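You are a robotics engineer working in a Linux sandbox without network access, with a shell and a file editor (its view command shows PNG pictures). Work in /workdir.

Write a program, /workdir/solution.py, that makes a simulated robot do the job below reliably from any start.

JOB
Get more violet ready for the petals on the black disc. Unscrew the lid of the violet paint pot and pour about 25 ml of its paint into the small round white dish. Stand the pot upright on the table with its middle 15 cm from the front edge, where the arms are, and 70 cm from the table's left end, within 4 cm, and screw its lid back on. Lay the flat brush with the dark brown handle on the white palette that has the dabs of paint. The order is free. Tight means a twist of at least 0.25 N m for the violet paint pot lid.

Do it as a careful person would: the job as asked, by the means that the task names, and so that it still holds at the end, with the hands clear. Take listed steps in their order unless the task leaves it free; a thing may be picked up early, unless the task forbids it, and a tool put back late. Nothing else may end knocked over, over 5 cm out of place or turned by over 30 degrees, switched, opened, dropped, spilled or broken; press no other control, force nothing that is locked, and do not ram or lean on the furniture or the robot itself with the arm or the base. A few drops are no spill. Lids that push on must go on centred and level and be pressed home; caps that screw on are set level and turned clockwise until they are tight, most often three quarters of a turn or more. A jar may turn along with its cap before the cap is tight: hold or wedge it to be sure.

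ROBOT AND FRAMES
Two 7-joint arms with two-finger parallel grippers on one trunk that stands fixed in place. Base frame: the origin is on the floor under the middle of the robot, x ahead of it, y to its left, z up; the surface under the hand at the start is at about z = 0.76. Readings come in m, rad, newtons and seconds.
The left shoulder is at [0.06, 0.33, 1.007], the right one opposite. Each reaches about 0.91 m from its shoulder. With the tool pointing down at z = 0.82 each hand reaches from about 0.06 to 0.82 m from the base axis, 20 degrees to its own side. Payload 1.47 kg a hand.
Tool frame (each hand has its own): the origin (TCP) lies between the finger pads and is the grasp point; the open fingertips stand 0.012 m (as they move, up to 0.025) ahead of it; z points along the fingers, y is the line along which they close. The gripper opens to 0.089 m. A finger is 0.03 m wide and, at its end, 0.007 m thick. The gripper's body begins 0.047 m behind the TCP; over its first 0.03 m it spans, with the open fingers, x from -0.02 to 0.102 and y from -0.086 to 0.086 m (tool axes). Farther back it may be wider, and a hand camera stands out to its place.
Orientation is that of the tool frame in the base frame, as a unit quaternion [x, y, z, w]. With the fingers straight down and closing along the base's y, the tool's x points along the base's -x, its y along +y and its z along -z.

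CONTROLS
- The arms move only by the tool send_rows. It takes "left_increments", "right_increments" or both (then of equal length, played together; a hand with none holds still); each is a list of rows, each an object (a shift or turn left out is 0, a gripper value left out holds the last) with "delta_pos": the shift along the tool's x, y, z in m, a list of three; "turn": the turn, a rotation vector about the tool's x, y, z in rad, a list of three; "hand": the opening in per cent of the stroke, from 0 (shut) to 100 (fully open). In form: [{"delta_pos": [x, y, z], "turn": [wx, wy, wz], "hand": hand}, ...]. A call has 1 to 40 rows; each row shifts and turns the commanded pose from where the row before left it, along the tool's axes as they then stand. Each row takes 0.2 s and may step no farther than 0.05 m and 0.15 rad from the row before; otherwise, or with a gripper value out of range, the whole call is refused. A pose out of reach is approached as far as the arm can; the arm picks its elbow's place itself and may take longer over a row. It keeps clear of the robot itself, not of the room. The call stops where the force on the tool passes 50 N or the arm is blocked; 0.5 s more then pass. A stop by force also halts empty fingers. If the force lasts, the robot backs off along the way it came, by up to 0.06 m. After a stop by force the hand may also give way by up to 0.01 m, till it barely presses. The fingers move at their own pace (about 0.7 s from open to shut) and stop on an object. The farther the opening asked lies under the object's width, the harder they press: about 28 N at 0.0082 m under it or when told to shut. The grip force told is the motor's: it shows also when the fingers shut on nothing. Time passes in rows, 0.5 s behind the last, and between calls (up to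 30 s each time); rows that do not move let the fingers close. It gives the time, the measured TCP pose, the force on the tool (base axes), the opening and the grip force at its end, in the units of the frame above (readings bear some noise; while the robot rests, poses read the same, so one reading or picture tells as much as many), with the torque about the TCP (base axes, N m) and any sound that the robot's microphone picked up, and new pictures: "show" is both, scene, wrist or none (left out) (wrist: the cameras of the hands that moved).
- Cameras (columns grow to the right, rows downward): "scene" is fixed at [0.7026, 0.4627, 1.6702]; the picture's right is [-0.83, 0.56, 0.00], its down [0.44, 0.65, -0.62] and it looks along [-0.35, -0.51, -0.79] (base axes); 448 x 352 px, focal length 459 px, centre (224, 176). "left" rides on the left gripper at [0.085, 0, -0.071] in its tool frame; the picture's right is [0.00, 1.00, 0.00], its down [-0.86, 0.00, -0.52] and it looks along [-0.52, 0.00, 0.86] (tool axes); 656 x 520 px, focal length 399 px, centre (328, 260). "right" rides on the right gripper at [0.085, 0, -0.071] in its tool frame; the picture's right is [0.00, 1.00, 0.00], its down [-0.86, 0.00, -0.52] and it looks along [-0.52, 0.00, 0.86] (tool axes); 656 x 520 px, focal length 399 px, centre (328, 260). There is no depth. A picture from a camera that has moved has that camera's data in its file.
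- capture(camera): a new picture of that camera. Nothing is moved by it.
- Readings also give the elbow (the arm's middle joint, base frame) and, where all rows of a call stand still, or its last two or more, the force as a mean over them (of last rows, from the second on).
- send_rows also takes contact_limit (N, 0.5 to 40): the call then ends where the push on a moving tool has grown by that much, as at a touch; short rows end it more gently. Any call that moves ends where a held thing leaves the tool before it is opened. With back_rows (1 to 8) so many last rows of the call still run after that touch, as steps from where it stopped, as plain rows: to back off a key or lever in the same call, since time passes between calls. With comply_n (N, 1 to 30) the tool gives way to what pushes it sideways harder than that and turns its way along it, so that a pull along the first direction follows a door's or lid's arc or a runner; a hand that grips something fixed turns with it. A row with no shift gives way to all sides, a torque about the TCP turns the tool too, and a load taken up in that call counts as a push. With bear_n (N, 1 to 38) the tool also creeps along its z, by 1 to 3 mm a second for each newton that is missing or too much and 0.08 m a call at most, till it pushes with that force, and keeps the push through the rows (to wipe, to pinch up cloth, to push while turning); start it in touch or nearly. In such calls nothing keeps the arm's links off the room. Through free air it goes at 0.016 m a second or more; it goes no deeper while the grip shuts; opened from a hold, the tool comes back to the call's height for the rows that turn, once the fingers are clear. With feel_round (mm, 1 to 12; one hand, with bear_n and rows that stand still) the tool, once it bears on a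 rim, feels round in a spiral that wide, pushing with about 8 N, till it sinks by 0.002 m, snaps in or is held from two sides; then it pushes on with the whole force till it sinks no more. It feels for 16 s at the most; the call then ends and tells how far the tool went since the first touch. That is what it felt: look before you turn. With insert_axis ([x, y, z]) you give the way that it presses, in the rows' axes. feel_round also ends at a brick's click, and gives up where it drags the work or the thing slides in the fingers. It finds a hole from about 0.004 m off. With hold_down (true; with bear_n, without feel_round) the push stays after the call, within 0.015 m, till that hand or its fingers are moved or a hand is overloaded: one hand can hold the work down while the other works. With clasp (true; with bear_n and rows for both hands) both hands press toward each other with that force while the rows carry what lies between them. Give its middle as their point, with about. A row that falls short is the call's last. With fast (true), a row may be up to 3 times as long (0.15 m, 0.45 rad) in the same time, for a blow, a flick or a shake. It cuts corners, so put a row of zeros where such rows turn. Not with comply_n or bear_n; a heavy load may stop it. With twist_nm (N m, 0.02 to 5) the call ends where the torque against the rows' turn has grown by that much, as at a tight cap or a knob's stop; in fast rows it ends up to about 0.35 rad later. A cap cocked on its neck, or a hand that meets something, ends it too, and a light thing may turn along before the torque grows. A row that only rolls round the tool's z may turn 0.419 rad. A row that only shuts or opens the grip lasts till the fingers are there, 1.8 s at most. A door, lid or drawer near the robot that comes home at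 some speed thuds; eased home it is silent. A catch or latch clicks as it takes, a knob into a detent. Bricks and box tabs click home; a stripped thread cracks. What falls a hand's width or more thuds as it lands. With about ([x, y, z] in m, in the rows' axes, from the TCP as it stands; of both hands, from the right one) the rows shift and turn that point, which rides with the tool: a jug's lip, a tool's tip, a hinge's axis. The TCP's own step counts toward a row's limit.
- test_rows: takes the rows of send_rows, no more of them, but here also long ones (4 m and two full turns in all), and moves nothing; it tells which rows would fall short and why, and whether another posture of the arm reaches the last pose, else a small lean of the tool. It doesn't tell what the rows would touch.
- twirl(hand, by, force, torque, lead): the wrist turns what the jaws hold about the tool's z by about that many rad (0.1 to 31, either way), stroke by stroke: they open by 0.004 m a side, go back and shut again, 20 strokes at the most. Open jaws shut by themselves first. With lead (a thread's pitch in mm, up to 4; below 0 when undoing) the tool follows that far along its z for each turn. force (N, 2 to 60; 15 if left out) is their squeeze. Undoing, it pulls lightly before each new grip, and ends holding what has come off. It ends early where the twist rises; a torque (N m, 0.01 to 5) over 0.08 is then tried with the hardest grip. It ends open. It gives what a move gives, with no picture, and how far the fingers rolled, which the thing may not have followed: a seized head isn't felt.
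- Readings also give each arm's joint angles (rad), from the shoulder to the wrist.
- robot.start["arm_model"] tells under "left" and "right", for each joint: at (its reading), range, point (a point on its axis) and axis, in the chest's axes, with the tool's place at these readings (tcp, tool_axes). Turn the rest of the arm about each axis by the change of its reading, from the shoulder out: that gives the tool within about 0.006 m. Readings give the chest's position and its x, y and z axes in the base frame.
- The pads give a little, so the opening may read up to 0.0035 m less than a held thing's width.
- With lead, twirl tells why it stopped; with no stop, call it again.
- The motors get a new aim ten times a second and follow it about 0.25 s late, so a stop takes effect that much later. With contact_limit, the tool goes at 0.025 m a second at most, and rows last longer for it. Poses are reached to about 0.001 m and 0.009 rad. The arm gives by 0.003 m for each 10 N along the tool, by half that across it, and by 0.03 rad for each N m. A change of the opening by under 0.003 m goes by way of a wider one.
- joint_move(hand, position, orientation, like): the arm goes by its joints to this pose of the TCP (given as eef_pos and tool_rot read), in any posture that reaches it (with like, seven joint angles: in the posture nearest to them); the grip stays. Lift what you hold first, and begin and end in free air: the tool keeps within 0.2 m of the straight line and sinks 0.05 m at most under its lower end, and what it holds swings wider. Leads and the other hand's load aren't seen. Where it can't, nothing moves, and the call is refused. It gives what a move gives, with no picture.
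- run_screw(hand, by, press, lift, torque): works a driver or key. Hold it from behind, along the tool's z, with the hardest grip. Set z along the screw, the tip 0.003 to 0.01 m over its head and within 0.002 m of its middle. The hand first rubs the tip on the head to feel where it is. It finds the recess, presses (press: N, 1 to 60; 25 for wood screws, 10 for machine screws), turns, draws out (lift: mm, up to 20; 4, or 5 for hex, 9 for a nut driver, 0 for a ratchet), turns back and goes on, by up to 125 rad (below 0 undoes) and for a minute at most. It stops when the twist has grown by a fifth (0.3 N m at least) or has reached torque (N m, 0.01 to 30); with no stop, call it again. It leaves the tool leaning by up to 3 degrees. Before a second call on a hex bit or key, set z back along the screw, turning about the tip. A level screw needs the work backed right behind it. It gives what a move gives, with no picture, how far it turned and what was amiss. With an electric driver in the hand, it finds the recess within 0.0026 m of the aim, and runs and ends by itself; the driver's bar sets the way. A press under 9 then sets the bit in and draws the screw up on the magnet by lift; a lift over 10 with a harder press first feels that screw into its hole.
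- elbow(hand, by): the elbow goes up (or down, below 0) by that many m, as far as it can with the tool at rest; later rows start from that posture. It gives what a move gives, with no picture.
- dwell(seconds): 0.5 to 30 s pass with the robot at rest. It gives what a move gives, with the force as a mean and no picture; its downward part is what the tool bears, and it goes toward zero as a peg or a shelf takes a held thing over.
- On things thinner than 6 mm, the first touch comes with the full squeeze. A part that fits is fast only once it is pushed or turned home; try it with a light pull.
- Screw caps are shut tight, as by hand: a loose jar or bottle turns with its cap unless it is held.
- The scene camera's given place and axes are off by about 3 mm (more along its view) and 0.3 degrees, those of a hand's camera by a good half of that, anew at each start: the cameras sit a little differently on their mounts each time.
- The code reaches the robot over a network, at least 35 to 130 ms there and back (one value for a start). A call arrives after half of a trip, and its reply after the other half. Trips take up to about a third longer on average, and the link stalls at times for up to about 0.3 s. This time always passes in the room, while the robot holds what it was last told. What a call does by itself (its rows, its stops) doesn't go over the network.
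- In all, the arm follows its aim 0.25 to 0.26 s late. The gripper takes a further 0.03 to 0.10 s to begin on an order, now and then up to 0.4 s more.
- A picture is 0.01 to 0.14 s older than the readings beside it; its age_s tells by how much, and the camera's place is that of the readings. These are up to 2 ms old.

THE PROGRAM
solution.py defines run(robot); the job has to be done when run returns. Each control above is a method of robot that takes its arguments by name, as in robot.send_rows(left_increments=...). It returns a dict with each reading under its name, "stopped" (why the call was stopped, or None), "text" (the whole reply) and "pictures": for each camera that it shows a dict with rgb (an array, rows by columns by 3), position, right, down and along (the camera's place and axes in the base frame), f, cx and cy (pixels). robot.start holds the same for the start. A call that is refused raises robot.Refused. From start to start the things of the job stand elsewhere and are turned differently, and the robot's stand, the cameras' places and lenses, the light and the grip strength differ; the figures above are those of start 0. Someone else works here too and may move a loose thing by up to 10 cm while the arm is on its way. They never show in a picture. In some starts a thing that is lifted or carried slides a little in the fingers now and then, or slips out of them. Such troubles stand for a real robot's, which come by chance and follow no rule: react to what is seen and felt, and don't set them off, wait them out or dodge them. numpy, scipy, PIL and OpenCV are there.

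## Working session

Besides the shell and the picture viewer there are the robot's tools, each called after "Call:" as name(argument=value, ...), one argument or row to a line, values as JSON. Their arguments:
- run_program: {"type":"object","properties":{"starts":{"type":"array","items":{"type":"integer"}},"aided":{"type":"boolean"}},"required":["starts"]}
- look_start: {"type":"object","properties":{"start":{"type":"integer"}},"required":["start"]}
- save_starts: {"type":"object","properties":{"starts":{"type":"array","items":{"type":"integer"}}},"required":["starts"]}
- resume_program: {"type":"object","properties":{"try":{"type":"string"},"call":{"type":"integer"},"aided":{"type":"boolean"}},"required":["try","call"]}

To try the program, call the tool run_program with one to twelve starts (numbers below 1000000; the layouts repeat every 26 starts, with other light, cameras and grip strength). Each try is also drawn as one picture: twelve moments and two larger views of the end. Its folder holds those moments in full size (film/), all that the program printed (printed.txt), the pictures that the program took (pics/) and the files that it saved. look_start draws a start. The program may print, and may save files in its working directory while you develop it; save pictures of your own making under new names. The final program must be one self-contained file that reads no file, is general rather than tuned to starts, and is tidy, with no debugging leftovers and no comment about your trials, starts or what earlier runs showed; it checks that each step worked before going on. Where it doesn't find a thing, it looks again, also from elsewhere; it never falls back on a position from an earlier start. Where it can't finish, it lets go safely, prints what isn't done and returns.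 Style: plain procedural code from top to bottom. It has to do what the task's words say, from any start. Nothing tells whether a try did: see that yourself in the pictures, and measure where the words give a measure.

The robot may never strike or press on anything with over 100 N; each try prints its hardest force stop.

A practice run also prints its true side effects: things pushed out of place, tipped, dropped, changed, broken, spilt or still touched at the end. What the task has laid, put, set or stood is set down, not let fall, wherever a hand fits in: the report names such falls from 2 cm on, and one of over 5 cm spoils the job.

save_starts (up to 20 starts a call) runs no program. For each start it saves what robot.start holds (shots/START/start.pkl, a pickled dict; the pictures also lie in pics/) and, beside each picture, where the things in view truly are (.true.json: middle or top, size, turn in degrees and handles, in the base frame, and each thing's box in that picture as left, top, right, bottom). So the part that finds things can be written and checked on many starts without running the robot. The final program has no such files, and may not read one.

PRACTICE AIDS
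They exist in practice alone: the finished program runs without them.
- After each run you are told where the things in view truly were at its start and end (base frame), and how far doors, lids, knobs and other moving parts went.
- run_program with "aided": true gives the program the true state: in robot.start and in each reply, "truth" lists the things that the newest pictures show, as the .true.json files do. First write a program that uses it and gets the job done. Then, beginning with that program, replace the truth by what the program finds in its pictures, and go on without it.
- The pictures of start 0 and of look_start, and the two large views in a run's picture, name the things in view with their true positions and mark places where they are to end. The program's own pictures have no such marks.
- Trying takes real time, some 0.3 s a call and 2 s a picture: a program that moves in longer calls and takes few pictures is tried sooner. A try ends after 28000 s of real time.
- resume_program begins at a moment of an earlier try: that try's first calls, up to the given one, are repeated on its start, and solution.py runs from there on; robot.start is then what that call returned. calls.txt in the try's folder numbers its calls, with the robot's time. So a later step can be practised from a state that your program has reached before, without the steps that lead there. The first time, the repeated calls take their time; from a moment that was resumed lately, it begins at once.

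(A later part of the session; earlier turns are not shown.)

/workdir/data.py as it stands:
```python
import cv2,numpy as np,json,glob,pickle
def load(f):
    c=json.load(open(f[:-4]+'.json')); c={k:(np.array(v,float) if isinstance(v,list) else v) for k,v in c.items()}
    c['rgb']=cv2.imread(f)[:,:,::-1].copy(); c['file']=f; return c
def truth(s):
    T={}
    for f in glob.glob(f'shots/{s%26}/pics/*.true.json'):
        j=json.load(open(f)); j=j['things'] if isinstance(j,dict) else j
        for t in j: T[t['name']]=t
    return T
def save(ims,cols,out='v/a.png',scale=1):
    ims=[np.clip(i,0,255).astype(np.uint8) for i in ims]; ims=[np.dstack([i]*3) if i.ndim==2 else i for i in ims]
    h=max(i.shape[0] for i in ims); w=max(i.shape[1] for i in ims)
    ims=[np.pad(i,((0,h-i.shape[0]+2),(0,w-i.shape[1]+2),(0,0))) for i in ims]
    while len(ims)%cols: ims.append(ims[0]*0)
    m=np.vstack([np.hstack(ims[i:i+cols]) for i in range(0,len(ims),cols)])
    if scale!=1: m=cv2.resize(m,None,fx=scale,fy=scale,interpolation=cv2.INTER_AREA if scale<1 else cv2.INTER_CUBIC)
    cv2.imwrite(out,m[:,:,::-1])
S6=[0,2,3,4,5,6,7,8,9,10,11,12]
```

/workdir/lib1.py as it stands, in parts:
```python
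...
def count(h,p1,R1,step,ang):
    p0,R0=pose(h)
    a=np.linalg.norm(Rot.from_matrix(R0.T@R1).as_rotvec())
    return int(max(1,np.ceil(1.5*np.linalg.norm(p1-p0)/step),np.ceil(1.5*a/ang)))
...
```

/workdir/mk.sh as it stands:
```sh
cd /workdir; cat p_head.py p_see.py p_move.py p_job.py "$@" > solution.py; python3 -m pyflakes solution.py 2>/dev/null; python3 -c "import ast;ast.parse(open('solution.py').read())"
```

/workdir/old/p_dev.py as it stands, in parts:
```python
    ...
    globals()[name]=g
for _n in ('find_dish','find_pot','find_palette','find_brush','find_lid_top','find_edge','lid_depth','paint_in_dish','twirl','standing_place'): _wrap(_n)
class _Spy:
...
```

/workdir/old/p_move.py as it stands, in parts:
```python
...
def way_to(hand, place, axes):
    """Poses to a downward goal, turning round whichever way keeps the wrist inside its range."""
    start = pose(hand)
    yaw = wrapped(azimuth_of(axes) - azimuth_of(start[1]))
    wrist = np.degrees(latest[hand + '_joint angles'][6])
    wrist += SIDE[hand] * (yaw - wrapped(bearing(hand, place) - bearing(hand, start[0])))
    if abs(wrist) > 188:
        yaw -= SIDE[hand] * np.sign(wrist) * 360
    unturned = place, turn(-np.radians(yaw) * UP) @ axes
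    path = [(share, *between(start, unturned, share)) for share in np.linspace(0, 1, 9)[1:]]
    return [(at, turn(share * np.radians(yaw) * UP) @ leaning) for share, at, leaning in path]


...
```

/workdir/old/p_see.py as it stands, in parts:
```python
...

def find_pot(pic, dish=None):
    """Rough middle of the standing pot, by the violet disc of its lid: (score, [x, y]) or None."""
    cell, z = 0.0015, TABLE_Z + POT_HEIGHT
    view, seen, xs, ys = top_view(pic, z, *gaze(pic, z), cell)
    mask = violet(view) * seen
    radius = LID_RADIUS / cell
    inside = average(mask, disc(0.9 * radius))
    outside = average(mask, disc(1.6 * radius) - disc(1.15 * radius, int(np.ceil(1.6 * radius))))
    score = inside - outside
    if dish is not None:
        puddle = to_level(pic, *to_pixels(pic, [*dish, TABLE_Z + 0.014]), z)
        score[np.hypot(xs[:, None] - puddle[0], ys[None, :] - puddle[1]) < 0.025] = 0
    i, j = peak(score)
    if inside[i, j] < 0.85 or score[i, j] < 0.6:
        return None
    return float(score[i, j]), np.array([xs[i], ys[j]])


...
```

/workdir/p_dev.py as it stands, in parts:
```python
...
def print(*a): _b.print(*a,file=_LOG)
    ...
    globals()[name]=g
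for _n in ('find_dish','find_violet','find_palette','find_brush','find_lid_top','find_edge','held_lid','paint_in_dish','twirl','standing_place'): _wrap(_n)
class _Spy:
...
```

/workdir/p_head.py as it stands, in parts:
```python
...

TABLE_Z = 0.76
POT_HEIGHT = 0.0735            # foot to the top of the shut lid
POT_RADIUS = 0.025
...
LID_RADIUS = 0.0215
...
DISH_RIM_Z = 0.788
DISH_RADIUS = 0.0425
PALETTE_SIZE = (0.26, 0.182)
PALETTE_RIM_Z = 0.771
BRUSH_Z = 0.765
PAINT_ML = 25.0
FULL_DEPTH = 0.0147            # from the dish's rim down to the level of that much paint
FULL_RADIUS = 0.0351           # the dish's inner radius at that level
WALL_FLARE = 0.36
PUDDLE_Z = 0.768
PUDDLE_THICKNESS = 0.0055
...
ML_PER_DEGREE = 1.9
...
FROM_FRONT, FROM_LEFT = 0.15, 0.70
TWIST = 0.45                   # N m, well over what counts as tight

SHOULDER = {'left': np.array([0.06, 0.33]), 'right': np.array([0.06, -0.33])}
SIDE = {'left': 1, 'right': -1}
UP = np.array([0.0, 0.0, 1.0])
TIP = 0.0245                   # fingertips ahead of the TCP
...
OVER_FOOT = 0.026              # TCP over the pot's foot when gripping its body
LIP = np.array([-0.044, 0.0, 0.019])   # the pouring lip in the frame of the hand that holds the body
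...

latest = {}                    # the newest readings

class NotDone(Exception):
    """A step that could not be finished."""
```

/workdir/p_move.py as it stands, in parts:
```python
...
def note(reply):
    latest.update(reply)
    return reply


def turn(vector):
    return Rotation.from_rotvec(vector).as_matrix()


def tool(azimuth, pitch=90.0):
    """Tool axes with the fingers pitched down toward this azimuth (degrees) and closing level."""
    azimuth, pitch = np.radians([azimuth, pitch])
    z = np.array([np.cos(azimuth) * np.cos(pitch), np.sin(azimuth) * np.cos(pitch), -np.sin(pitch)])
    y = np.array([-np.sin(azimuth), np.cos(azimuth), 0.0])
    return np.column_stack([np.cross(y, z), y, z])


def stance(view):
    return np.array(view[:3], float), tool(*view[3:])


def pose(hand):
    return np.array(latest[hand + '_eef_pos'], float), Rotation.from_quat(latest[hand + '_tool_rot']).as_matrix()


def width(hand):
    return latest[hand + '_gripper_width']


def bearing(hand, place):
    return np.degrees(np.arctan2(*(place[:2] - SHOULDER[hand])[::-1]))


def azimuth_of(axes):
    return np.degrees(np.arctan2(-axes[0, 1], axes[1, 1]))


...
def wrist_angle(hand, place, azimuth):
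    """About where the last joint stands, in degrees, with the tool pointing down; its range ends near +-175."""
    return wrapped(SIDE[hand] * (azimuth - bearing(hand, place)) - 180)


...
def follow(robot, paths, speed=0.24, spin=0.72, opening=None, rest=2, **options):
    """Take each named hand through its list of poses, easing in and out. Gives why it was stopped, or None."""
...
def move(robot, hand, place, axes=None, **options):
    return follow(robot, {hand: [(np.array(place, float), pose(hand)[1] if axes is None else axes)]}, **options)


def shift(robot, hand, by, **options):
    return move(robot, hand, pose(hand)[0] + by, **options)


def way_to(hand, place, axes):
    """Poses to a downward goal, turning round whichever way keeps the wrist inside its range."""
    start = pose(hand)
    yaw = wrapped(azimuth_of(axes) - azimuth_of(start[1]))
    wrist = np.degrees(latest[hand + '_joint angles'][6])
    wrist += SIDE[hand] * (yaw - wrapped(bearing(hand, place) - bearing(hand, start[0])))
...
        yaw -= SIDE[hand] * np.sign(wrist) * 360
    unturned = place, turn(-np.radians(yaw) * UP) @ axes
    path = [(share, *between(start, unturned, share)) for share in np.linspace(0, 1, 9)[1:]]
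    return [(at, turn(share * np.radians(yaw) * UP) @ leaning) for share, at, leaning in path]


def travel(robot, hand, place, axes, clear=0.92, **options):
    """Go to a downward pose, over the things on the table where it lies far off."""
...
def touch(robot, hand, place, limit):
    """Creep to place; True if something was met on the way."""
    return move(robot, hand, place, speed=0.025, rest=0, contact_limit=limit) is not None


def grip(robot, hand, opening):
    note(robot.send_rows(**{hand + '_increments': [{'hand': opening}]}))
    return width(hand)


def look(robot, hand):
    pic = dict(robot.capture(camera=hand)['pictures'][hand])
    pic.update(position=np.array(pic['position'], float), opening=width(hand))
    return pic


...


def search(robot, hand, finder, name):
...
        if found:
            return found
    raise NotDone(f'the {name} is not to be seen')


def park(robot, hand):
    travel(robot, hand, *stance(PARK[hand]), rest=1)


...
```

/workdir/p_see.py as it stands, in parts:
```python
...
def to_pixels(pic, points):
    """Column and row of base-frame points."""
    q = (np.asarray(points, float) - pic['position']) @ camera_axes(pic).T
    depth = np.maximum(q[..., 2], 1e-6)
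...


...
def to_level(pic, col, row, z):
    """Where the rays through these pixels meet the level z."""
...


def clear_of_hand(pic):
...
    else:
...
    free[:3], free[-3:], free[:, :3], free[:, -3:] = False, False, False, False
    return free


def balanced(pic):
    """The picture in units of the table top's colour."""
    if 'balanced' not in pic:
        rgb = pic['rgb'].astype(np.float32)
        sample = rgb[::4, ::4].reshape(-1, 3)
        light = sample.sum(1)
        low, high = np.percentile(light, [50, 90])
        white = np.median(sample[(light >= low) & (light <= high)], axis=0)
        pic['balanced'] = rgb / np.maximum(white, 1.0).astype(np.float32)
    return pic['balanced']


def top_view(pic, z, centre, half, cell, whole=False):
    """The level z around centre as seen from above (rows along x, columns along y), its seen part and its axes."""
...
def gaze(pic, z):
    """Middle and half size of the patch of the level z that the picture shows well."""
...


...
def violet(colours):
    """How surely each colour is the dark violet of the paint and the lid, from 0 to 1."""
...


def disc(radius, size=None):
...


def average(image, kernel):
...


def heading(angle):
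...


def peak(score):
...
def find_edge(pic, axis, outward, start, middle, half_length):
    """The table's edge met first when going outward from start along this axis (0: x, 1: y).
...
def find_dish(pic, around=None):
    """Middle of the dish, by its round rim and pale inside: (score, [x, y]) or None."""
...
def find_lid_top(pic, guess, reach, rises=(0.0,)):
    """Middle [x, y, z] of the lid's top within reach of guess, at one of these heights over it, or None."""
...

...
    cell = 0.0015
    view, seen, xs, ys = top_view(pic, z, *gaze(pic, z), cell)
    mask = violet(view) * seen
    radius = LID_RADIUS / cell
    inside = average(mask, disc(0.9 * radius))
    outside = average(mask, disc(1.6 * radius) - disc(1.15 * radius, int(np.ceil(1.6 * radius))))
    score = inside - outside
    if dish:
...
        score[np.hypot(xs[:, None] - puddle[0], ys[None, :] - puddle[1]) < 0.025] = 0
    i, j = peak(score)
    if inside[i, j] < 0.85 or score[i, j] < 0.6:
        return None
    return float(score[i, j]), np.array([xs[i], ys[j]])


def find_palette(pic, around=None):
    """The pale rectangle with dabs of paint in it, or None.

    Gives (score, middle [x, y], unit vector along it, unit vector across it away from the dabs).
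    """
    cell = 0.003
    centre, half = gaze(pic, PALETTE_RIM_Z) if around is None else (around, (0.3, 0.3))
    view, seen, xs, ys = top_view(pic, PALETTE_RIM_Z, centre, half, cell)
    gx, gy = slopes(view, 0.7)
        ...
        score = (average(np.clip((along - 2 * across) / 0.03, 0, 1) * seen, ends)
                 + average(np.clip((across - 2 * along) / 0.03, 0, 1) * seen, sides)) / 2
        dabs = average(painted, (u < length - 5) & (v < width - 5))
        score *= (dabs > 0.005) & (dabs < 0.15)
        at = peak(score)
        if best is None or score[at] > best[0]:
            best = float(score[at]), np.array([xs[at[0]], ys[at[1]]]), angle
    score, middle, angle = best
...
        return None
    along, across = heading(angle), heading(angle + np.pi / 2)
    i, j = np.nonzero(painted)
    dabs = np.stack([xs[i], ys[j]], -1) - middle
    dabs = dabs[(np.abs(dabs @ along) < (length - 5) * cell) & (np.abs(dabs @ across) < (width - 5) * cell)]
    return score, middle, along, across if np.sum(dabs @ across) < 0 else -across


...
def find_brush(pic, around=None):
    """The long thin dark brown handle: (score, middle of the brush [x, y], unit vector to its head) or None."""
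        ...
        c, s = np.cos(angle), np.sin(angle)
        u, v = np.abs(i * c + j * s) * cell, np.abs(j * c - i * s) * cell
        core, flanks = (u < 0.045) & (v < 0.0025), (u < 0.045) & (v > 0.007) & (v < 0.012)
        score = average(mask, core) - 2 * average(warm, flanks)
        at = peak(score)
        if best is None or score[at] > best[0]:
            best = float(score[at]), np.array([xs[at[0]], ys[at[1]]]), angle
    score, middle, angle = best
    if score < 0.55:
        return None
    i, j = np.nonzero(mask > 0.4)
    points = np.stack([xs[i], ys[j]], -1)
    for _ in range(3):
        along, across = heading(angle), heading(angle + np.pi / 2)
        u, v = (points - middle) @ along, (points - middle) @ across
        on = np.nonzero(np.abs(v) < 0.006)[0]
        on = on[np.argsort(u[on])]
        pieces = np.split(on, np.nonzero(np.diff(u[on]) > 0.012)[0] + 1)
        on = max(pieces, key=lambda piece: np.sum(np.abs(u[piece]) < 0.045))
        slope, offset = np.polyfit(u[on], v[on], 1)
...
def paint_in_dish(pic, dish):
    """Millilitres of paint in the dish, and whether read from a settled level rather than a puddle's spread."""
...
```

```bash
cd /workdir; mkdir -p old; cp p_*.py old/; python3 - <<'EOF'
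import re
h=open('p_head.py').read()
a=h.index("TABLE_Z = 0.76"); b=h.index("latest = {}")
h=h[:a]+'''TABLE_Z = 0.76
POT_HEIGHT = 0.0735            # foot to the top of the shut lid
POT_RADIUS = 0.025
LID_HEIGHT = 0.012
LID_RADIUS = 0.0215
TOP_Z = {'pot': TABLE_Z + POT_HEIGHT, 'lid': TABLE_Z + LID_HEIGHT}
DISH_RIM_Z = 0.788
DISH_RADIUS = 0.0425
PALETTE_SIZE = (0.26, 0.182)
PALETTE_RIM_Z = 0.771
BRUSH_Z = 0.765
PAINT_ML = 25.0
FULL_DEPTH = 0.0147            # from the dish's rim down to the level of that much paint
FULL_RADIUS = 0.0351           # the dish's inner radius at that level
WALL_FLARE = 0.36
PUDDLE_Z = 0.768
PUDDLE_THICKNESS = 0.0055
DRY_TILT, FIRST_TILT = 35.0, 60.0      # degrees: well short of pouring, and a first small helping
ML_PER_DEGREE = 1.9
RUN_ON_ML = 1.5                # what tipping again brings even at the same angle
FROM_FRONT, FROM_LEFT = 0.15, 0.70
TWIST = 0.45                   # N m, well over what counts as tight

SHOULDER = {'left': np.array([0.06, 0.33]), 'right': np.array([0.06, -0.33])}
SIDE = {'left': 1, 'right': -1}
UP = np.array([0.0, 0.0, 1.0])
TIP = 0.0245                   # fingertips ahead of the TCP
OVER_LID = 0.0045              # TCP over the lid's top when gripping the pot by it
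OVER_FOOT = 0.026              # TCP over the pot's foot when gripping its body
LIP = np.array([-0.044, 0.0, 0.019])   # the pouring lip in the frame of the hand that holds the body
HANDOVER_Z = 0.965
HANDOVER_AREA = (0.38, 0.05), (0.52, 0.28)
FACING = 180                   # azimuth of the left hand over the pot and the lid
# Poses: TCP x, y, z, then the tool's azimuth and pitch in degrees.
FIRST_VIEWS = [{'left': (0.33, 0.62, 1.15, 80, 100), 'right': (0.34, -0.15, 1.15, 0, 108)},
               {'left': (0.34, 0.20, 1.15, 0, 108), 'right': (0.58, -0.16, 1.10, 0, 100)}]
END_VIEWS = [(0.42, 0.72, 1.10, 85, 108), (0.30, 0.58, 1.22, 75, 92)]
PARK = {'left': (0.34, 0.42, 1.10, 150, 90), 'right': (0.40, -0.30, 1.08, 180, 90)}
WAITING = (0.46, -0.14, 0.93, 90, 0)
ASIDE = (0.50, -0.32, 1.00, 90, 0)
# Spots of the table that each hand looks at when it searches.
SEARCH = {'left': [(0.38, 0.20), (0.38, -0.05), (0.60, 0.12), (0.36, 0.42), (0.60, 0.38), (0.36, -0.20)],
          'right': [(0.60, -0.15), (0.38, -0.12), (0.62, 0.08), (0.52, -0.40), (0.38, 0.10)]}

'''+h[b:]
open('p_head.py','w').write(h)

s=open('p_see.py').read()
a=s.index("def clear_of_hand"); b=s.index("def balanced")
s=s[:a]+'''def clear_of_hand(pic):
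    """Mask of the part of a hand camera's picture that the fingers, and a brush in them, leave free."""
    row, col = np.indices(pic['rgb'].shape[:2])
    down, aside = (row - pic['cy']) / pic['f'], np.abs(col - pic['cx']) / pic['f']
    if pic['opening'] > 0.085:
        free = (down < 0.125) | (aside < 0.30)
    else:
        free = (down < 0.08) | (aside > (pic['opening'] + 0.03) / 0.22 + (down - 0.08))
    if pic['opening'] < 0.015:
        free &= aside > 0.11
    free[:3], free[-3:], free[:, :3], free[:, -3:] = False, False, False, False
    return free


'''+s[b:]
a=s.index("def find_pot"); b=s.index("def find_palette")
s=s[:a]+'''def find_violet(pic, z, dish=None):
    """Rough middle of the lid at the level z, as a violet disc outside the dish: (score, [x, y]) or None."""
    cell = 0.0015
    view, seen, xs, ys = top_view(pic, z, *gaze(pic, z), cell)
    mask = violet(view) * seen
    radius = LID_RADIUS / cell
    inside = average(mask, disc(0.9 * radius))
    outside = average(mask, disc(1.6 * radius) - disc(1.15 * radius, int(np.ceil(1.6 * radius))))
    score = inside - outside
    if dish:
        puddle = to_level(pic, *to_pixels(pic, [*dish[1], PUDDLE_Z]), z)
        score[np.hypot(xs[:, None] - puddle[0], ys[None, :] - puddle[1]) < 0.025] = 0
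    i, j = peak(score)
    if inside[i, j] < 0.85 or score[i, j] < 0.6:
        return None
    return float(score[i, j]), np.array([xs[i], ys[j]])


'''+s[b:]
s=s.replace("    if score < 0.55:\n        return None\n    along, across = heading(angle), heading(angle + np.pi / 2)\n    i, j = np.nonzero(painted)","    if score < 0.58:\n        return None\n    along, across = heading(angle), heading(angle + np.pi / 2)\n    i, j = np.nonzero(painted)")
open('p_see.py','w').write(s)

m=open('p_move.py').read()
a=m.index("def park(")
m=m[:a]+'''def overlook(robot, hand, spot, azimuth=None):
    """A picture from well above this spot of the table, or as near to it as the arm reaches."""
    out = np.asarray(spot) - SHOULDER[hand]
    spot = SHOULDER[hand] + out * min(1.0, 0.64 / np.linalg.norm(out))
    azimuth = bearing(hand, spot) + 150 * SIDE[hand] if azimuth is None else azimuth
    travel(robot, hand, np.r_[spot + 0.05 * heading(np.radians(azimuth)), 1.09], tool(azimuth, 106), rest=1)
    return look(robot, hand)


def search(robot, hand, finder, name):
    """Look for a thing from above one spot after another, twice over."""
    for spot in SEARCH[hand] * 2:
        found = finder(overlook(robot, hand, spot))
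        if found:
            return found
    raise NotDone(f'the {name} is not to be seen')


def park(robot, hand):
    travel(robot, hand, *stance(PARK[hand]), rest=1)


def dwell(robot, seconds):
    note(robot.dwell(seconds=seconds))
'''
m=m.replace("if abs(wrist) > 188:","if abs(wrist) > 180:")
open('p_move.py','w').write(m)
d=open('p_dev.py').read()
d=d.replace("'find_pot',","'find_violet',").replace("'lid_depth'","'held_lid'")
open('p_dev.py','w').write(d)
EOF
cat > p_job.py <<'EOF'


# ---------------------------------------------------------------- the table


def front_edge(pic):
    return find_edge(pic, 0, -1, 0.45, 0.05, 0.25)


def left_end(pic):
    return find_edge(pic, 1, 1, 0.5, 0.42, 0.16)


def survey(robot):
    """The first sight of each thing and of the table's edges (None where there was none)."""
    pics = []
    for views in FIRST_VIEWS:
        follow(robot, {hand: [stance(view)] for hand, view in views.items()}, opening=100, rest=1)
        pics += [look(robot, hand) for hand in views]
    known = {'end': left_end(pics[0]), 'front': max(filter(None, map(front_edge, pics[1:3])), default=None)}
    finders = {'dish': find_dish, 'palette': find_palette, 'brush': find_brush,
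               'pot': lambda pic: find_violet(pic, TOP_Z['pot'])}
    for name, finder in finders.items():
        known[name] = max(filter(None, map(finder, pics[1:])), key=lambda found: found[0], default=None)
    return known


def standing_place(robot, known):
    """The place on the table that the job names for the pot, eased away from the dish where that is close."""
    known['front'] = known['front'] or search(robot, 'left', front_edge, "table's front edge")
    for view in END_VIEWS:
        if known['end'] is None:
            travel(robot, 'left', *stance(view), rest=1)
            known['end'] = left_end(look(robot, 'left'))
    if known['end'] is None:
        raise NotDone("the table's left end is not to be seen")
    y = known['end'][0] - FROM_LEFT
    spot = np.array([known['front'][0] + known['front'][1] * (y - 0.05) + FROM_FRONT, y])
    if known['dish']:
        gap = spot - known['dish'][1]
        spot += gap / np.linalg.norm(gap) * np.clip(DISH_RADIUS + POT_RADIUS + 0.012 - np.linalg.norm(gap), 0, 0.028)
    return spot


# ---------------------------------------------------------------- the brush


def reaching(place, along):
    """Axes of the right hand closing across this direction, leaning out as far as the reach needs."""
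    azimuth = np.degrees(np.arctan2(along[1], along[0]))
    azimuth = min((azimuth, azimuth + 180), key=lambda a: abs(wrist_angle('right', place, a) + 30))
    out = place[:2] - SHOULDER['right']
    lean = np.arcsin(np.clip((np.linalg.norm(out) - 0.70) / 0.26, 0, 0.6))
    return turn(lean * np.array([out[1], -out[0], 0]) / np.linalg.norm(out)) @ tool(azimuth)


def holds_brush():
    return 0.004 < width('right') < 0.014


def pick_brush(robot, brush):
    """Close the right hand on the brush and lift it. Gives its head's direction in the tool frame, or None."""
    for _ in range(6):
        _, middle, head = brush
        axes = reaching(middle, head)
        place = np.r_[middle, BRUSH_Z] - (TIP - 0.002) * axes[:, 2]
        travel(robot, 'right', place + 0.045 * UP, axes, clear=0.88, opening=28, rest=3)
        brush = find_brush(look(robot, 'right'), middle)
        if brush is None:
            return None
        lengthwise = (brush[1] - middle) @ head
        sideways = brush[1] - middle - lengthwise * head
        if abs(lengthwise) < 0.02 and np.linalg.norm(sideways) < 0.008 and abs(head @ brush[2]) > 0.995:
            break
    else:
        return None
    place[:2] += sideways
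    move(robot, 'right', place + 0.018 * UP, speed=0.1)
    touch(robot, 'right', place - 0.008 * UP, 2.5)
    shift(robot, 'right', 0.0012 * UP, rest=1)
    grip(robot, 'right', 0)
    if holds_brush():
        shift(robot, 'right', 0.07 * UP, speed=0.12)
    return axes.T @ np.r_[head, 0] if holds_brush() else None


def put_brush(robot, palette, head):
    """Lay the held brush along the palette, beside the dabs, where the palette is last seen."""
    for _ in range(3):
        _, middle, along, aside = palette
        azimuth = azimuth_of(reaching(middle, along))
        nearer = aside * np.sign(aside @ (SHOULDER['right'] - middle))
        pic = overlook(robot, 'right', middle + 0.16 * nearer, azimuth)
        if not holds_brush():
            return
        palette = find_palette(pic, middle) or search(robot, 'right', find_palette, 'palette')
        if np.linalg.norm(palette[1] - middle) < 0.02 and abs(palette[2] @ along) > 0.98:
            break
    _, middle, along, aside = palette
    axes = reaching(middle, along)
    pointing = axes @ head
    axes = Rotation.align_vectors([pointing * [1, 1, 0]], [pointing])[0].as_matrix() @ axes
    place = np.r_[middle + 0.016 * aside - 0.008 * pointing[:2], BRUSH_Z + 0.004] - (TIP - 0.002) * axes[:, 2]
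    travel(robot, 'right', place + 0.025 * UP, axes, clear=0.88, speed=0.2)
    if holds_brush():
        touch(robot, 'right', place - 0.008 * UP, 2.5)
        shift(robot, 'right', 0.0008 * UP, rest=1)


def lies_on(brush, palette):
    _, middle, along, aside = palette
    ends = np.array([brush[1] - 0.077 * brush[2], brush[1] + 0.097 * brush[2]]) - middle
    return (np.abs(ends @ along).max() < PALETTE_SIZE[0] / 2 - 0.005
            and np.abs(ends @ aside).max() < PALETTE_SIZE[1] / 2 - 0.02)


def view_palette(robot, known):
    """Look anew at the palette and for the brush."""
    grip(robot, 'right', 100)
    known['brush'] = None
    if known['palette']:
        middle = known['palette'][1]
        pic = overlook(robot, 'right', middle)
        known['palette'], known['brush'] = find_palette(pic, middle), find_brush(pic)


def lay_brush(robot, known):
    """See to it that the brush lies on the palette."""
    for _ in range(6):
        known['palette'] = known['palette'] or search(robot, 'right', find_palette, 'palette')
        known['brush'] = known['brush'] or search(robot, 'right', find_brush, 'brush')
        if lies_on(known['brush'], known['palette']):
            return
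        head = pick_brush(robot, known['brush'])
        if head is not None:
            put_brush(robot, known['palette'], head)
        grip(robot, 'right', 28)
        shift(robot, 'right', max(0.86 - pose('right')[0][2], 0) * UP, speed=0.15, rest=0)
        view_palette(robot, known)
    raise NotDone('the brush would not stay on the palette')


# ---------------------------------------------------------------- the pot and its lid on the table


def holds_lid():
    return 0.039 < width('left') < 0.047


def holds_body():
    return 0.044 < width('right') < 0.054


def held_lid(robot):
    """Middle of the held lid's top in the left tool's frame, as its camera sees it, or None."""
    place, axes = pose('left')
    top = find_lid_top(look(robot, 'left'), place - OVER_LID * UP, 0.012, np.arange(-0.018, 0.007, 0.002))
    return None if top is None else axes.T @ (top - place)


def slide(before, after):
    """How far the lid has moved in the left hand between two sights of it, in the tool's frame."""
    return np.zeros(3) if before is None or after is None else after - before


def sight(robot, known, name):
    """With the open left hand over the standing pot or the loose lid, the middle of its top."""
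    def finder(pic):
        return find_violet(pic, TOP_Z[name], known['dish'])

    for _ in range(5):
        known[name] = known[name] or search(robot, 'left', finder, name)
        top = np.r_[known[name][1], TOP_Z[name]]
        travel(robot, 'left', top + 0.09 * UP, tool(FACING), opening=100)
        pic = look(robot, 'left')
        seen = find_lid_top(pic, top, 0.025)
        if seen is not None:
            known[name] = 1.0, seen[:2]
            return seen
        known[name] = finder(pic) or finder(overlook(robot, 'left', top[:2]))
    raise NotDone(f'the {name} is not to be seen upright')


def take(robot, known, name):
    """Close the left hand on the lid, be it on the standing pot or loose on the table."""
    for _ in range(5):
        top = sight(robot, known, name)
        move(robot, 'left', top + 0.04 * UP, speed=0.15, opening=100 if name == 'pot' else 66, rest=3)
        top = find_lid_top(look(robot, 'left'), top, 0.008)
        if top is None:
            continue
        met = touch(robot, 'left', top + (OVER_LID if name == 'pot' else 0.003) * UP, 3.5)
        if name == 'lid' and met and pose('left')[0][2] < top[2] + 0.014:
            met = shift(robot, 'left', 0.003 * UP, rest=1)
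        if not met:
            grip(robot, 'left', 0)
            if holds_lid():
                return
            grip(robot, 'left', 66)
        shift(robot, 'left', 0.05 * UP, speed=0.1)
    raise NotDone(f'the {name} could not be gripped')


def put_down(robot, known, name, spot):
    """Set the pot or the lid that hangs in the left hand on the table at spot."""
    place = np.r_[spot, max(TOP_Z[name] + OVER_LID, TABLE_Z + TIP)]
    travel(robot, 'left', place + 0.025 * UP, tool(FACING), speed=0.15, clear=place[2] + 0.07)
    if width('left') > 0.03:
        touch(robot, 'left', place - 0.012 * UP, 3)
    known[name] = 1.0, pose('left')[0][:2]
    grip(robot, 'left', 75)
    shift(robot, 'left', 0.07 * UP, speed=0.12, rest=0)


def stand_pot(robot, known):
    """See to it that the pot stands at its place."""
    for _ in range(5):
        if width('left') < 0.055 and width('left') > 0.03:
            put_down(robot, known, 'pot', known.get('goal', known['home']))
        seen = sight(robot, known, 'pot')
        known['goal'] = standing_place(robot, known)
        if np.linalg.norm(seen[:2] - known['goal']) < 0.011:
            return
        take(robot, known, 'pot')
    raise NotDone('the pot does not stay at its place')


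# ---------------------------------------------------------------- the pot between the hands


def hand_over(robot, known):
    """Lift the pot by its lid and take its body in the right hand."""
    travel(robot, 'right', (0.42, -0.18, 1.05), tool(90), opening=100, rest=0)
    move(robot, 'right', *stance(WAITING), rest=0)
    for _ in range(4):
        take(robot, known, 'pot')
        known['home'], before = pose('left')[0][:2], held_lid(robot)
        place = np.r_[np.clip(known['home'], *HANDOVER_AREA), HANDOVER_Z]
        follow(robot, {'left': [(np.r_[known['home'], 0.9], tool(FACING)), (place, tool(FACING))]}, speed=0.12, rest=3)
        if not holds_lid():
            continue
        top = pose('left')[0] + tool(FACING) @ slide(before, held_lid(robot)) - OVER_LID * UP
        body = top - (POT_HEIGHT - OVER_FOOT) * UP
        move(robot, 'right', body + [0, -0.06, 0], tool(90, 0), rest=3)
        if holds_lid() and not touch(robot, 'right', body, 5):
            grip(robot, 'right', 0)
            if holds_body():
                top[:2] = pose('right')[0][0], pose('left')[0][1]
                known['lid place'], known['holding'] = top + OVER_LID * UP, pose('right')
                grip(robot, 'left', 70)
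                move(robot, 'left', known['lid place'], tool(FACING), speed=0.05, rest=3)
                return
        withdraw(robot)
        if holds_lid():
            put_down(robot, known, 'pot', known['home'])
    raise NotDone('the pot could not be passed from hand to hand')


def withdraw(robot):
    """Open the right hand and draw it back, level, from the pot."""
    grip(robot, 'right', 100)
    follow(robot, {'right': [(pose('right')[0] - [0, 0.07, 0], tool(90, 0)), stance(WAITING)]}, speed=0.18, rest=0)


def hand_back(robot, known):
    """Take the pot by its top in the left hand again and let it go with the right one."""
    if holds_lid():
        lay_lid_aside(robot, known)
    if np.linalg.norm(pose('right')[0] - known['holding'][0]) > 0.02:
        present(robot, known)
        travel(robot, 'left', known['lid place'] + 0.05 * UP, tool(FACING), opening=100, rest=0)
    move(robot, 'left', known['lid place'], speed=0.05, rest=3)
    if not 0.033 < grip(robot, 'left', 0) < 0.054:
        raise NotDone('the left hand has no hold on the pot')
    withdraw(robot)


def present(robot, known):
    """With the left hand above it, bring the upright pot back to where it was unscrewed."""
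    travel(robot, 'left', known['lid place'] + 0.075 * UP, tool(FACING), speed=0.15, clear=1.04, rest=0)
    if width('left') > 0.03:
        place, axes = known['holding']
        follow(robot, {'right': [(place - [0, 0.07, 0], axes), (place, axes)]}, speed=0.15, spin=0.4, rest=3)


def twirl(robot, **options):
    """Turn the lid. Gives how far the fingers rolled and why they stopped."""
    reply = note(robot.twirl(hand='left', **options))
    rolled = re.search(r'fingers rolled: (-?[\d.]+)', reply['text'])
    return abs(float(rolled.group(1))) if rolled else 0.0, reply['stopped'] or ''


def unscrew(robot, known):
    """Undo the lid and lift it off, noting where it left the neck and how it sits in the hand."""
    for force in (40, 55, 60):
        _, why = twirl(robot, by=-12, force=force, lead=-3)
        if 'come off' in why and holds_lid():
            known['neck'], known['seat'] = pose('left')[0], held_lid(robot)
            known['lid place'][:2] = known['neck'][:2]
            look(robot, 'right')
            shift(robot, 'left', 0.05 * UP, speed=0.1, rest=0)
            return
    raise NotDone('the lid would not come off')


def lay_lid_aside(robot, known):
    """Take the open pot out of the way and set the lid down where the pot stood."""
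    move(robot, 'left', np.r_[pose('left')[0][:2], max(pose('left')[0][2], HANDOVER_Z + 0.05)], speed=0.1, rest=0)
    move(robot, 'right', *stance(WAITING), speed=0.18, spin=0.4, rest=0)
    put_down(robot, known, 'lid', known['home'])


def open_pot(robot, known):
    unscrew(robot, known)
    lay_lid_aside(robot, known)


def shut_pot(robot, known):
    """Fetch the lid, feel it onto the neck and turn it till it is tight."""
    for _ in range(5):
        if not holds_lid():
            park(robot, 'left')
            move(robot, 'right', *stance(WAITING), speed=0.18, spin=0.4, rest=0)
            take(robot, known, 'lid')
        present(robot, known)
        if not holds_lid():
            continue
        look(robot, 'right')
        place = known['neck'] - tool(FACING) @ slide(known['seat'], held_lid(robot))
        move(robot, 'left', place + 0.008 * UP, tool(FACING), speed=0.08, rest=3)
        if not holds_lid():
            continue
        note(robot.send_rows(left_increments=[{}, {}, {}], bear_n=8, feel_round=6))
        rolled, why = 0.0, ''
        while not why and rolled < 30:
            more, why = twirl(robot, by=12, force=30, torque=TWIST, lead=3)
            rolled += max(more, 1.0)
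        if 'torque asked' in why and rolled > 3.0:
            known['lid place'][:2] = pose('left')[0][:2]
            return
        unscrew(robot, known)
    raise NotDone('the lid would not screw tight')


# ---------------------------------------------------------------- pouring


def pour_azimuth(dish):
    """The way the pot tips: to the left, or more toward the robot where the arm would be cramped."""
    for azimuth in range(90, 150, 10):
        if np.linalg.norm(dish - 0.148 * heading(np.radians(azimuth)) - SHOULDER['right']) > 0.35:
            return azimuth
    return 150


def pouring(dish, tilt):
    """Pose of the right hand with the lip over the dish and the pot tilted by so many degrees."""
    azimuth = pour_azimuth(dish)
    height = np.interp(tilt, [0, 25, 45, 55, 70, 90], [0.185, 0.125, 0.062, 0.046, 0.032, 0.024])
    axes = tool(azimuth, tilt)
    return np.r_[dish + 0.002 * heading(np.radians(azimuth)), DISH_RIM_Z + height] - axes @ LIP, axes


def tip(robot, dish, start, end, spin):
    tilts = np.linspace(start, end, 2 + int(abs(end - start) / 4))
    follow(robot, {'right': [pouring(dish, tilt) for tilt in tilts[1:]]}, speed=0.1, spin=spin, rest=0)


def poise(robot, known):
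    """Bring the left camera beside the dish and the pot over it, short of pouring."""
    for _ in range(5):
        if not known['dish']:
            park(robot, 'left')
            move(robot, 'right', *stance(ASIDE), speed=0.15, spin=0.4)
            known['dish'] = search(robot, 'left', find_dish, 'dish')
            park(robot, 'left')
        dish = known['dish'][1]
        follow(robot, {'right': [pouring(dish, 5), pouring(dish, DRY_TILT)]}, speed=0.15, spin=0.4, rest=0)
        travel(robot, 'left', np.r_[dish + [0, 0.08], 0.975], tool(-90, 80), clear=1.02, opening=100, rest=3)
        known['dish'] = find_dish(look(robot, 'left'), dish)
        if known['dish'] and np.linalg.norm(known['dish'][1] - dish) < 0.008:
            return
        move(robot, 'left', np.r_[np.maximum(dish + [0, 0.2], [0.3, 0.15]), 1.1], rest=0)
    raise NotDone('the dish does not stay in sight')


def gauge(robot, known):
    """Millilitres in the dish, read once the paint has settled."""
    poured = None
    for _ in range(4):
        pic, dish = look(robot, 'left'), known['dish'][1]
        known['dish'] = find_dish(pic, dish)
        if not known['dish'] or np.linalg.norm(known['dish'][1] - dish) > 0.008:
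            poise(robot, known)
            continue
        poured, settled = paint_in_dish(pic, known['dish'][1])
        if settled or poured < 16:
            break
        dwell(robot, 2)
    if poured is None:
        raise NotDone('the paint in the dish could not be gauged')
    return poured


def pour(robot, known):
    """Tip the pot a little farther each time, till the dish holds enough."""
    poise(robot, known)
    steepest = FIRST_TILT
    for _ in range(8):
        if not holds_body():
            raise NotDone('the open pot has left the hand')
        dish = known['dish'][1]
        tip(robot, dish, DRY_TILT, steepest - 9, 0.45)
        tip(robot, dish, steepest - 9, steepest, 0.17)
        dwell(robot, 5.5)
        tip(robot, dish, steepest, steepest - 12, 0.5)
        dwell(robot, 1.5)
        tip(robot, dish, steepest - 12, DRY_TILT, 0.45)
        poured = gauge(robot, known)
        print(f'Tipped to {steepest:.1f} degrees: about {poured:.1f} ml in the dish.')
        if poured > PAINT_ML - 2 or steepest >= 85:
            break
        steepest += min((PAINT_ML - RUN_ON_ML - poured) / ML_PER_DEGREE, 5.5)
    move(robot, 'left', pose('left')[0] + [0, 0.06, 0.10], rest=0)
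    tip(robot, known['dish'][1], DRY_TILT, 0, 0.5)
    if poured <= PAINT_ML - 2:
        raise NotDone('too little paint came out')


# ---------------------------------------------------------------- the whole job


def attempt(step, robot, known):
    """Run a step; where it cannot be finished, say so. True if it was."""
    try:
        step(robot, known)
    except (NotDone, robot.Refused) as why:
        print(f'Not done ({step.__name__.replace("_", " ")}): {why}')
        return False
    return True


def find_goal(robot, known):
    known['goal'] = standing_place(robot, known)


def run(robot):
    note(robot.start)
    known = survey(robot)
    attempt(find_goal, robot, known)
    attempt(lay_brush, robot, known)
    if attempt(hand_over, robot, known):
        if attempt(open_pot, robot, known):
            attempt(pour, robot, known)
            attempt(shut_pot, robot, known)
        if not attempt(hand_back, robot, known):
            return
    attempt(find_goal, robot, known)
    attempt(stand_pot, robot, known)
    park(robot, 'left')
    move(robot, 'right', (0.42, -0.18, 1.05), tool(90), rest=0)
    view_palette(robot, known)
    attempt(lay_brush, robot, known)
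EOF
sh mk.sh p_dev.py; cat > t_pal.py <<'EOF'
import sys,time,glob
from data import *
exec(open('p_head.py').read()+open('p_see.py').read())
np.set_printoptions(precision=0,suppress=True)
for s,ks in ((52,None),(50,None),(51,None)):
    T=truth(s)['paint palette']['centre'][:2]
    out=[]
    for f in sorted(glob.glob(f'runs/009_start{s}/pics/0[2-4]*_right.png')):
        c=load(f); c['opening']=0.009; r=find_palette(c,np.array(T))
        out.append(f[-13:-10]+':'+('-' if r is None else '%.2f%s a%.0f'%(r[0],(r[1]-T)*1e3,np.degrees(np.arctan2(r[2][1],r[2][0])))))
    print(s,' '.join(out))
EOF
python3 t_pal.py
```

```text
52 020:- 023:- 026:- 029:- 032:- 035:- 037:- 040:0.84[-3.  3.] a0 043:- 046:-
50 020:- 023:- 025:- 028:- 030:- 033:- 036:- 038:- 041:- 044:- 047:- 049:-
51 020:- 023:- 025:- 028:0.82[-6. 15.] a2 031:0.62[0. 3.] a0 034:- 037:- 039:- 042:0.87[-3.  3.] a0 045:0.68[0. 0.] a0
```

```bash
cd /workdir; python3 - <<'EOF'
j=open('p_job.py').read()
def sub(a,b,new):
    global j
    i=j.index(a); k=j.index(b,i) if b else len(j)
    j=j[:i]+new+j[k:]
def rep(a,b):
    global j
    assert j.count(a)==1,(j.count(a),a)
    j=j.replace(a,b)
sub("def standing_place","# ---------------------------------------------------------------- the brush",'''def find_edges(robot, known):
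    """Look again for those edges of the table that the survey missed."""
    known['front'] = known['front'] or search(robot, 'left', front_edge, "table's front edge")
    for view in END_VIEWS:
        if known['end'] is None:
            travel(robot, 'left', *stance(view), rest=1)
            known['end'] = left_end(look(robot, 'left'))
    if known['end'] is None:
        raise NotDone("the table's left end is not to be seen")


def standing_place(known):
    """The place on the table that the job names for the pot, eased away from the dish where that is close."""
    y = known['end'][0] - FROM_LEFT
    spot = np.array([known['front'][0] + known['front'][1] * (y - 0.05) + FROM_FRONT, y])
    if known['dish']:
        gap = spot - known['dish'][1]
        spot += gap / np.linalg.norm(gap) * np.clip(DISH_RADIUS + POT_RADIUS + 0.012 - np.linalg.norm(gap), 0, 0.028)
    return spot


''')
rep("top[2] + 0.014:","top[2] + 0.017:")
rep('''def holds_body():''','''def holds_top():
    return 0.033 < width('left') < 0.054


def holds_body():''')
rep("    if width('left') > 0.03:\n        touch(robot, 'left', place - 0.012 * UP, 3)","    if holds_top():\n        touch(robot, 'left', place - 0.012 * UP, 3)")
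sub("def stand_pot","# ---------------------------------------------------------------- the pot between",'''def stand_pot(robot, known):
    """See to it that the pot stands at its place."""
    goal = standing_place(known) if known['front'] and known['end'] else None
    if holds_top():
        put_down(robot, known, 'pot', known['home'] if goal is None else goal)
    if goal is None:
        raise NotDone('its place is not known')
    for _ in range(5):
        if np.linalg.norm(sight(robot, known, 'pot')[:2] - goal) < 0.011:
            return
        take(robot, known, 'pot')
        put_down(robot, known, 'pot', goal)
    raise NotDone('the pot does not stay at its place')


''')
sub("def hand_back","def twirl",'''def present(robot, known):
    """With the left hand above it, bring the upright pot back to where it was unscrewed."""
    travel(robot, 'left', known['lid place'] + 0.06 * UP, tool(FACING), speed=0.15, clear=1.02, rest=0)
    place, axes = known['holding']
    if np.linalg.norm(pose('right')[0] - place) > 0.02:
        follow(robot, {'right': [(place - [0, 0.07, 0], axes), (place, axes)]}, speed=0.15, spin=0.4, rest=3)


def hand_back(robot, known):
    """Take the pot by its top in the left hand again and let it go with the right one."""
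    if holds_lid() and pose('left')[0][2] > known['lid place'][2] + 0.02:
        lay_lid_aside(robot, known)
    grip(robot, 'left', 72)
    if np.linalg.norm(pose('right')[0] - known['holding'][0]) > 0.02:
        present(robot, known)
    move(robot, 'left', known['lid place'], speed=0.05, rest=3)
    grip(robot, 'left', 0)
    if not holds_top():
        raise NotDone('the left hand has no hold on the pot')
    withdraw(robot)


''')
rep('''            move(robot, 'right', *stance(WAITING), speed=0.18, spin=0.4, rest=0)
            take(robot, known, 'lid')''','''            move(robot, 'right', *stance(WAITING), speed=0.18, spin=0.4, rest=0)
            take(robot, known, 'lid')''')
rep('''        if not known['dish']:
            park(robot, 'left')
            move(robot, 'right', *stance(ASIDE)''','''        park(robot, 'left')
        if not known['dish']:
            move(robot, 'right', *stance(ASIDE)''')
rep('''        move(robot, 'left', np.r_[np.maximum(dish + [0, 0.2], [0.3, 0.15]), 1.1], rest=0)
''','')
rep('''    move(robot, 'left', pose('left')[0] + [0, 0.06, 0.10], rest=0)
''','''    park(robot, 'left')
''')
sub("def find_goal","def run","")
rep("    attempt(find_goal, robot, known)\n    attempt(lay_brush","    attempt(find_edges, robot, known)\n    attempt(lay_brush")
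rep("    attempt(find_goal, robot, known)\n","")
open('p_job.py','w').write(j)
EOF
sh mk.sh p_dev.py
cat > lg.sh <<'EOF'
# short digest of each try in a run: sh lg.sh 010
for d in /workdir/runs/$1_start*; do echo "== $(basename $d) $(grep '^#' $d/log.txt | grep -o '\[[0-9]*|[0-9]*\]' | tail -1)"
grep -v '^#\|^  ' $d/log.txt | sed 's/Tipped to \(.*\) degrees: about \(.*\) ml.*/\1:\2/' | tr '\n' ' '; grep 'held_lid\|twirl ->' $d/log.txt | sed 's/held_lid ->//; s/twirl ->//; s/0\.0/./g; s/it has come.*/off)/; s/the twist at the wrist rose.*/tight)/' | tr -s ' ' | tr -d '\n'; echo
grep '!!' $d/log.txt | grep -v 'force on the tool changed by as much as was asked\|come off its thread\|rose to the torque asked\|since the first touch' | cut -c1-220 | head -${2:-5}; cat $d/printed.txt | tail -5; done
EOF
```

```text
(no output)
```

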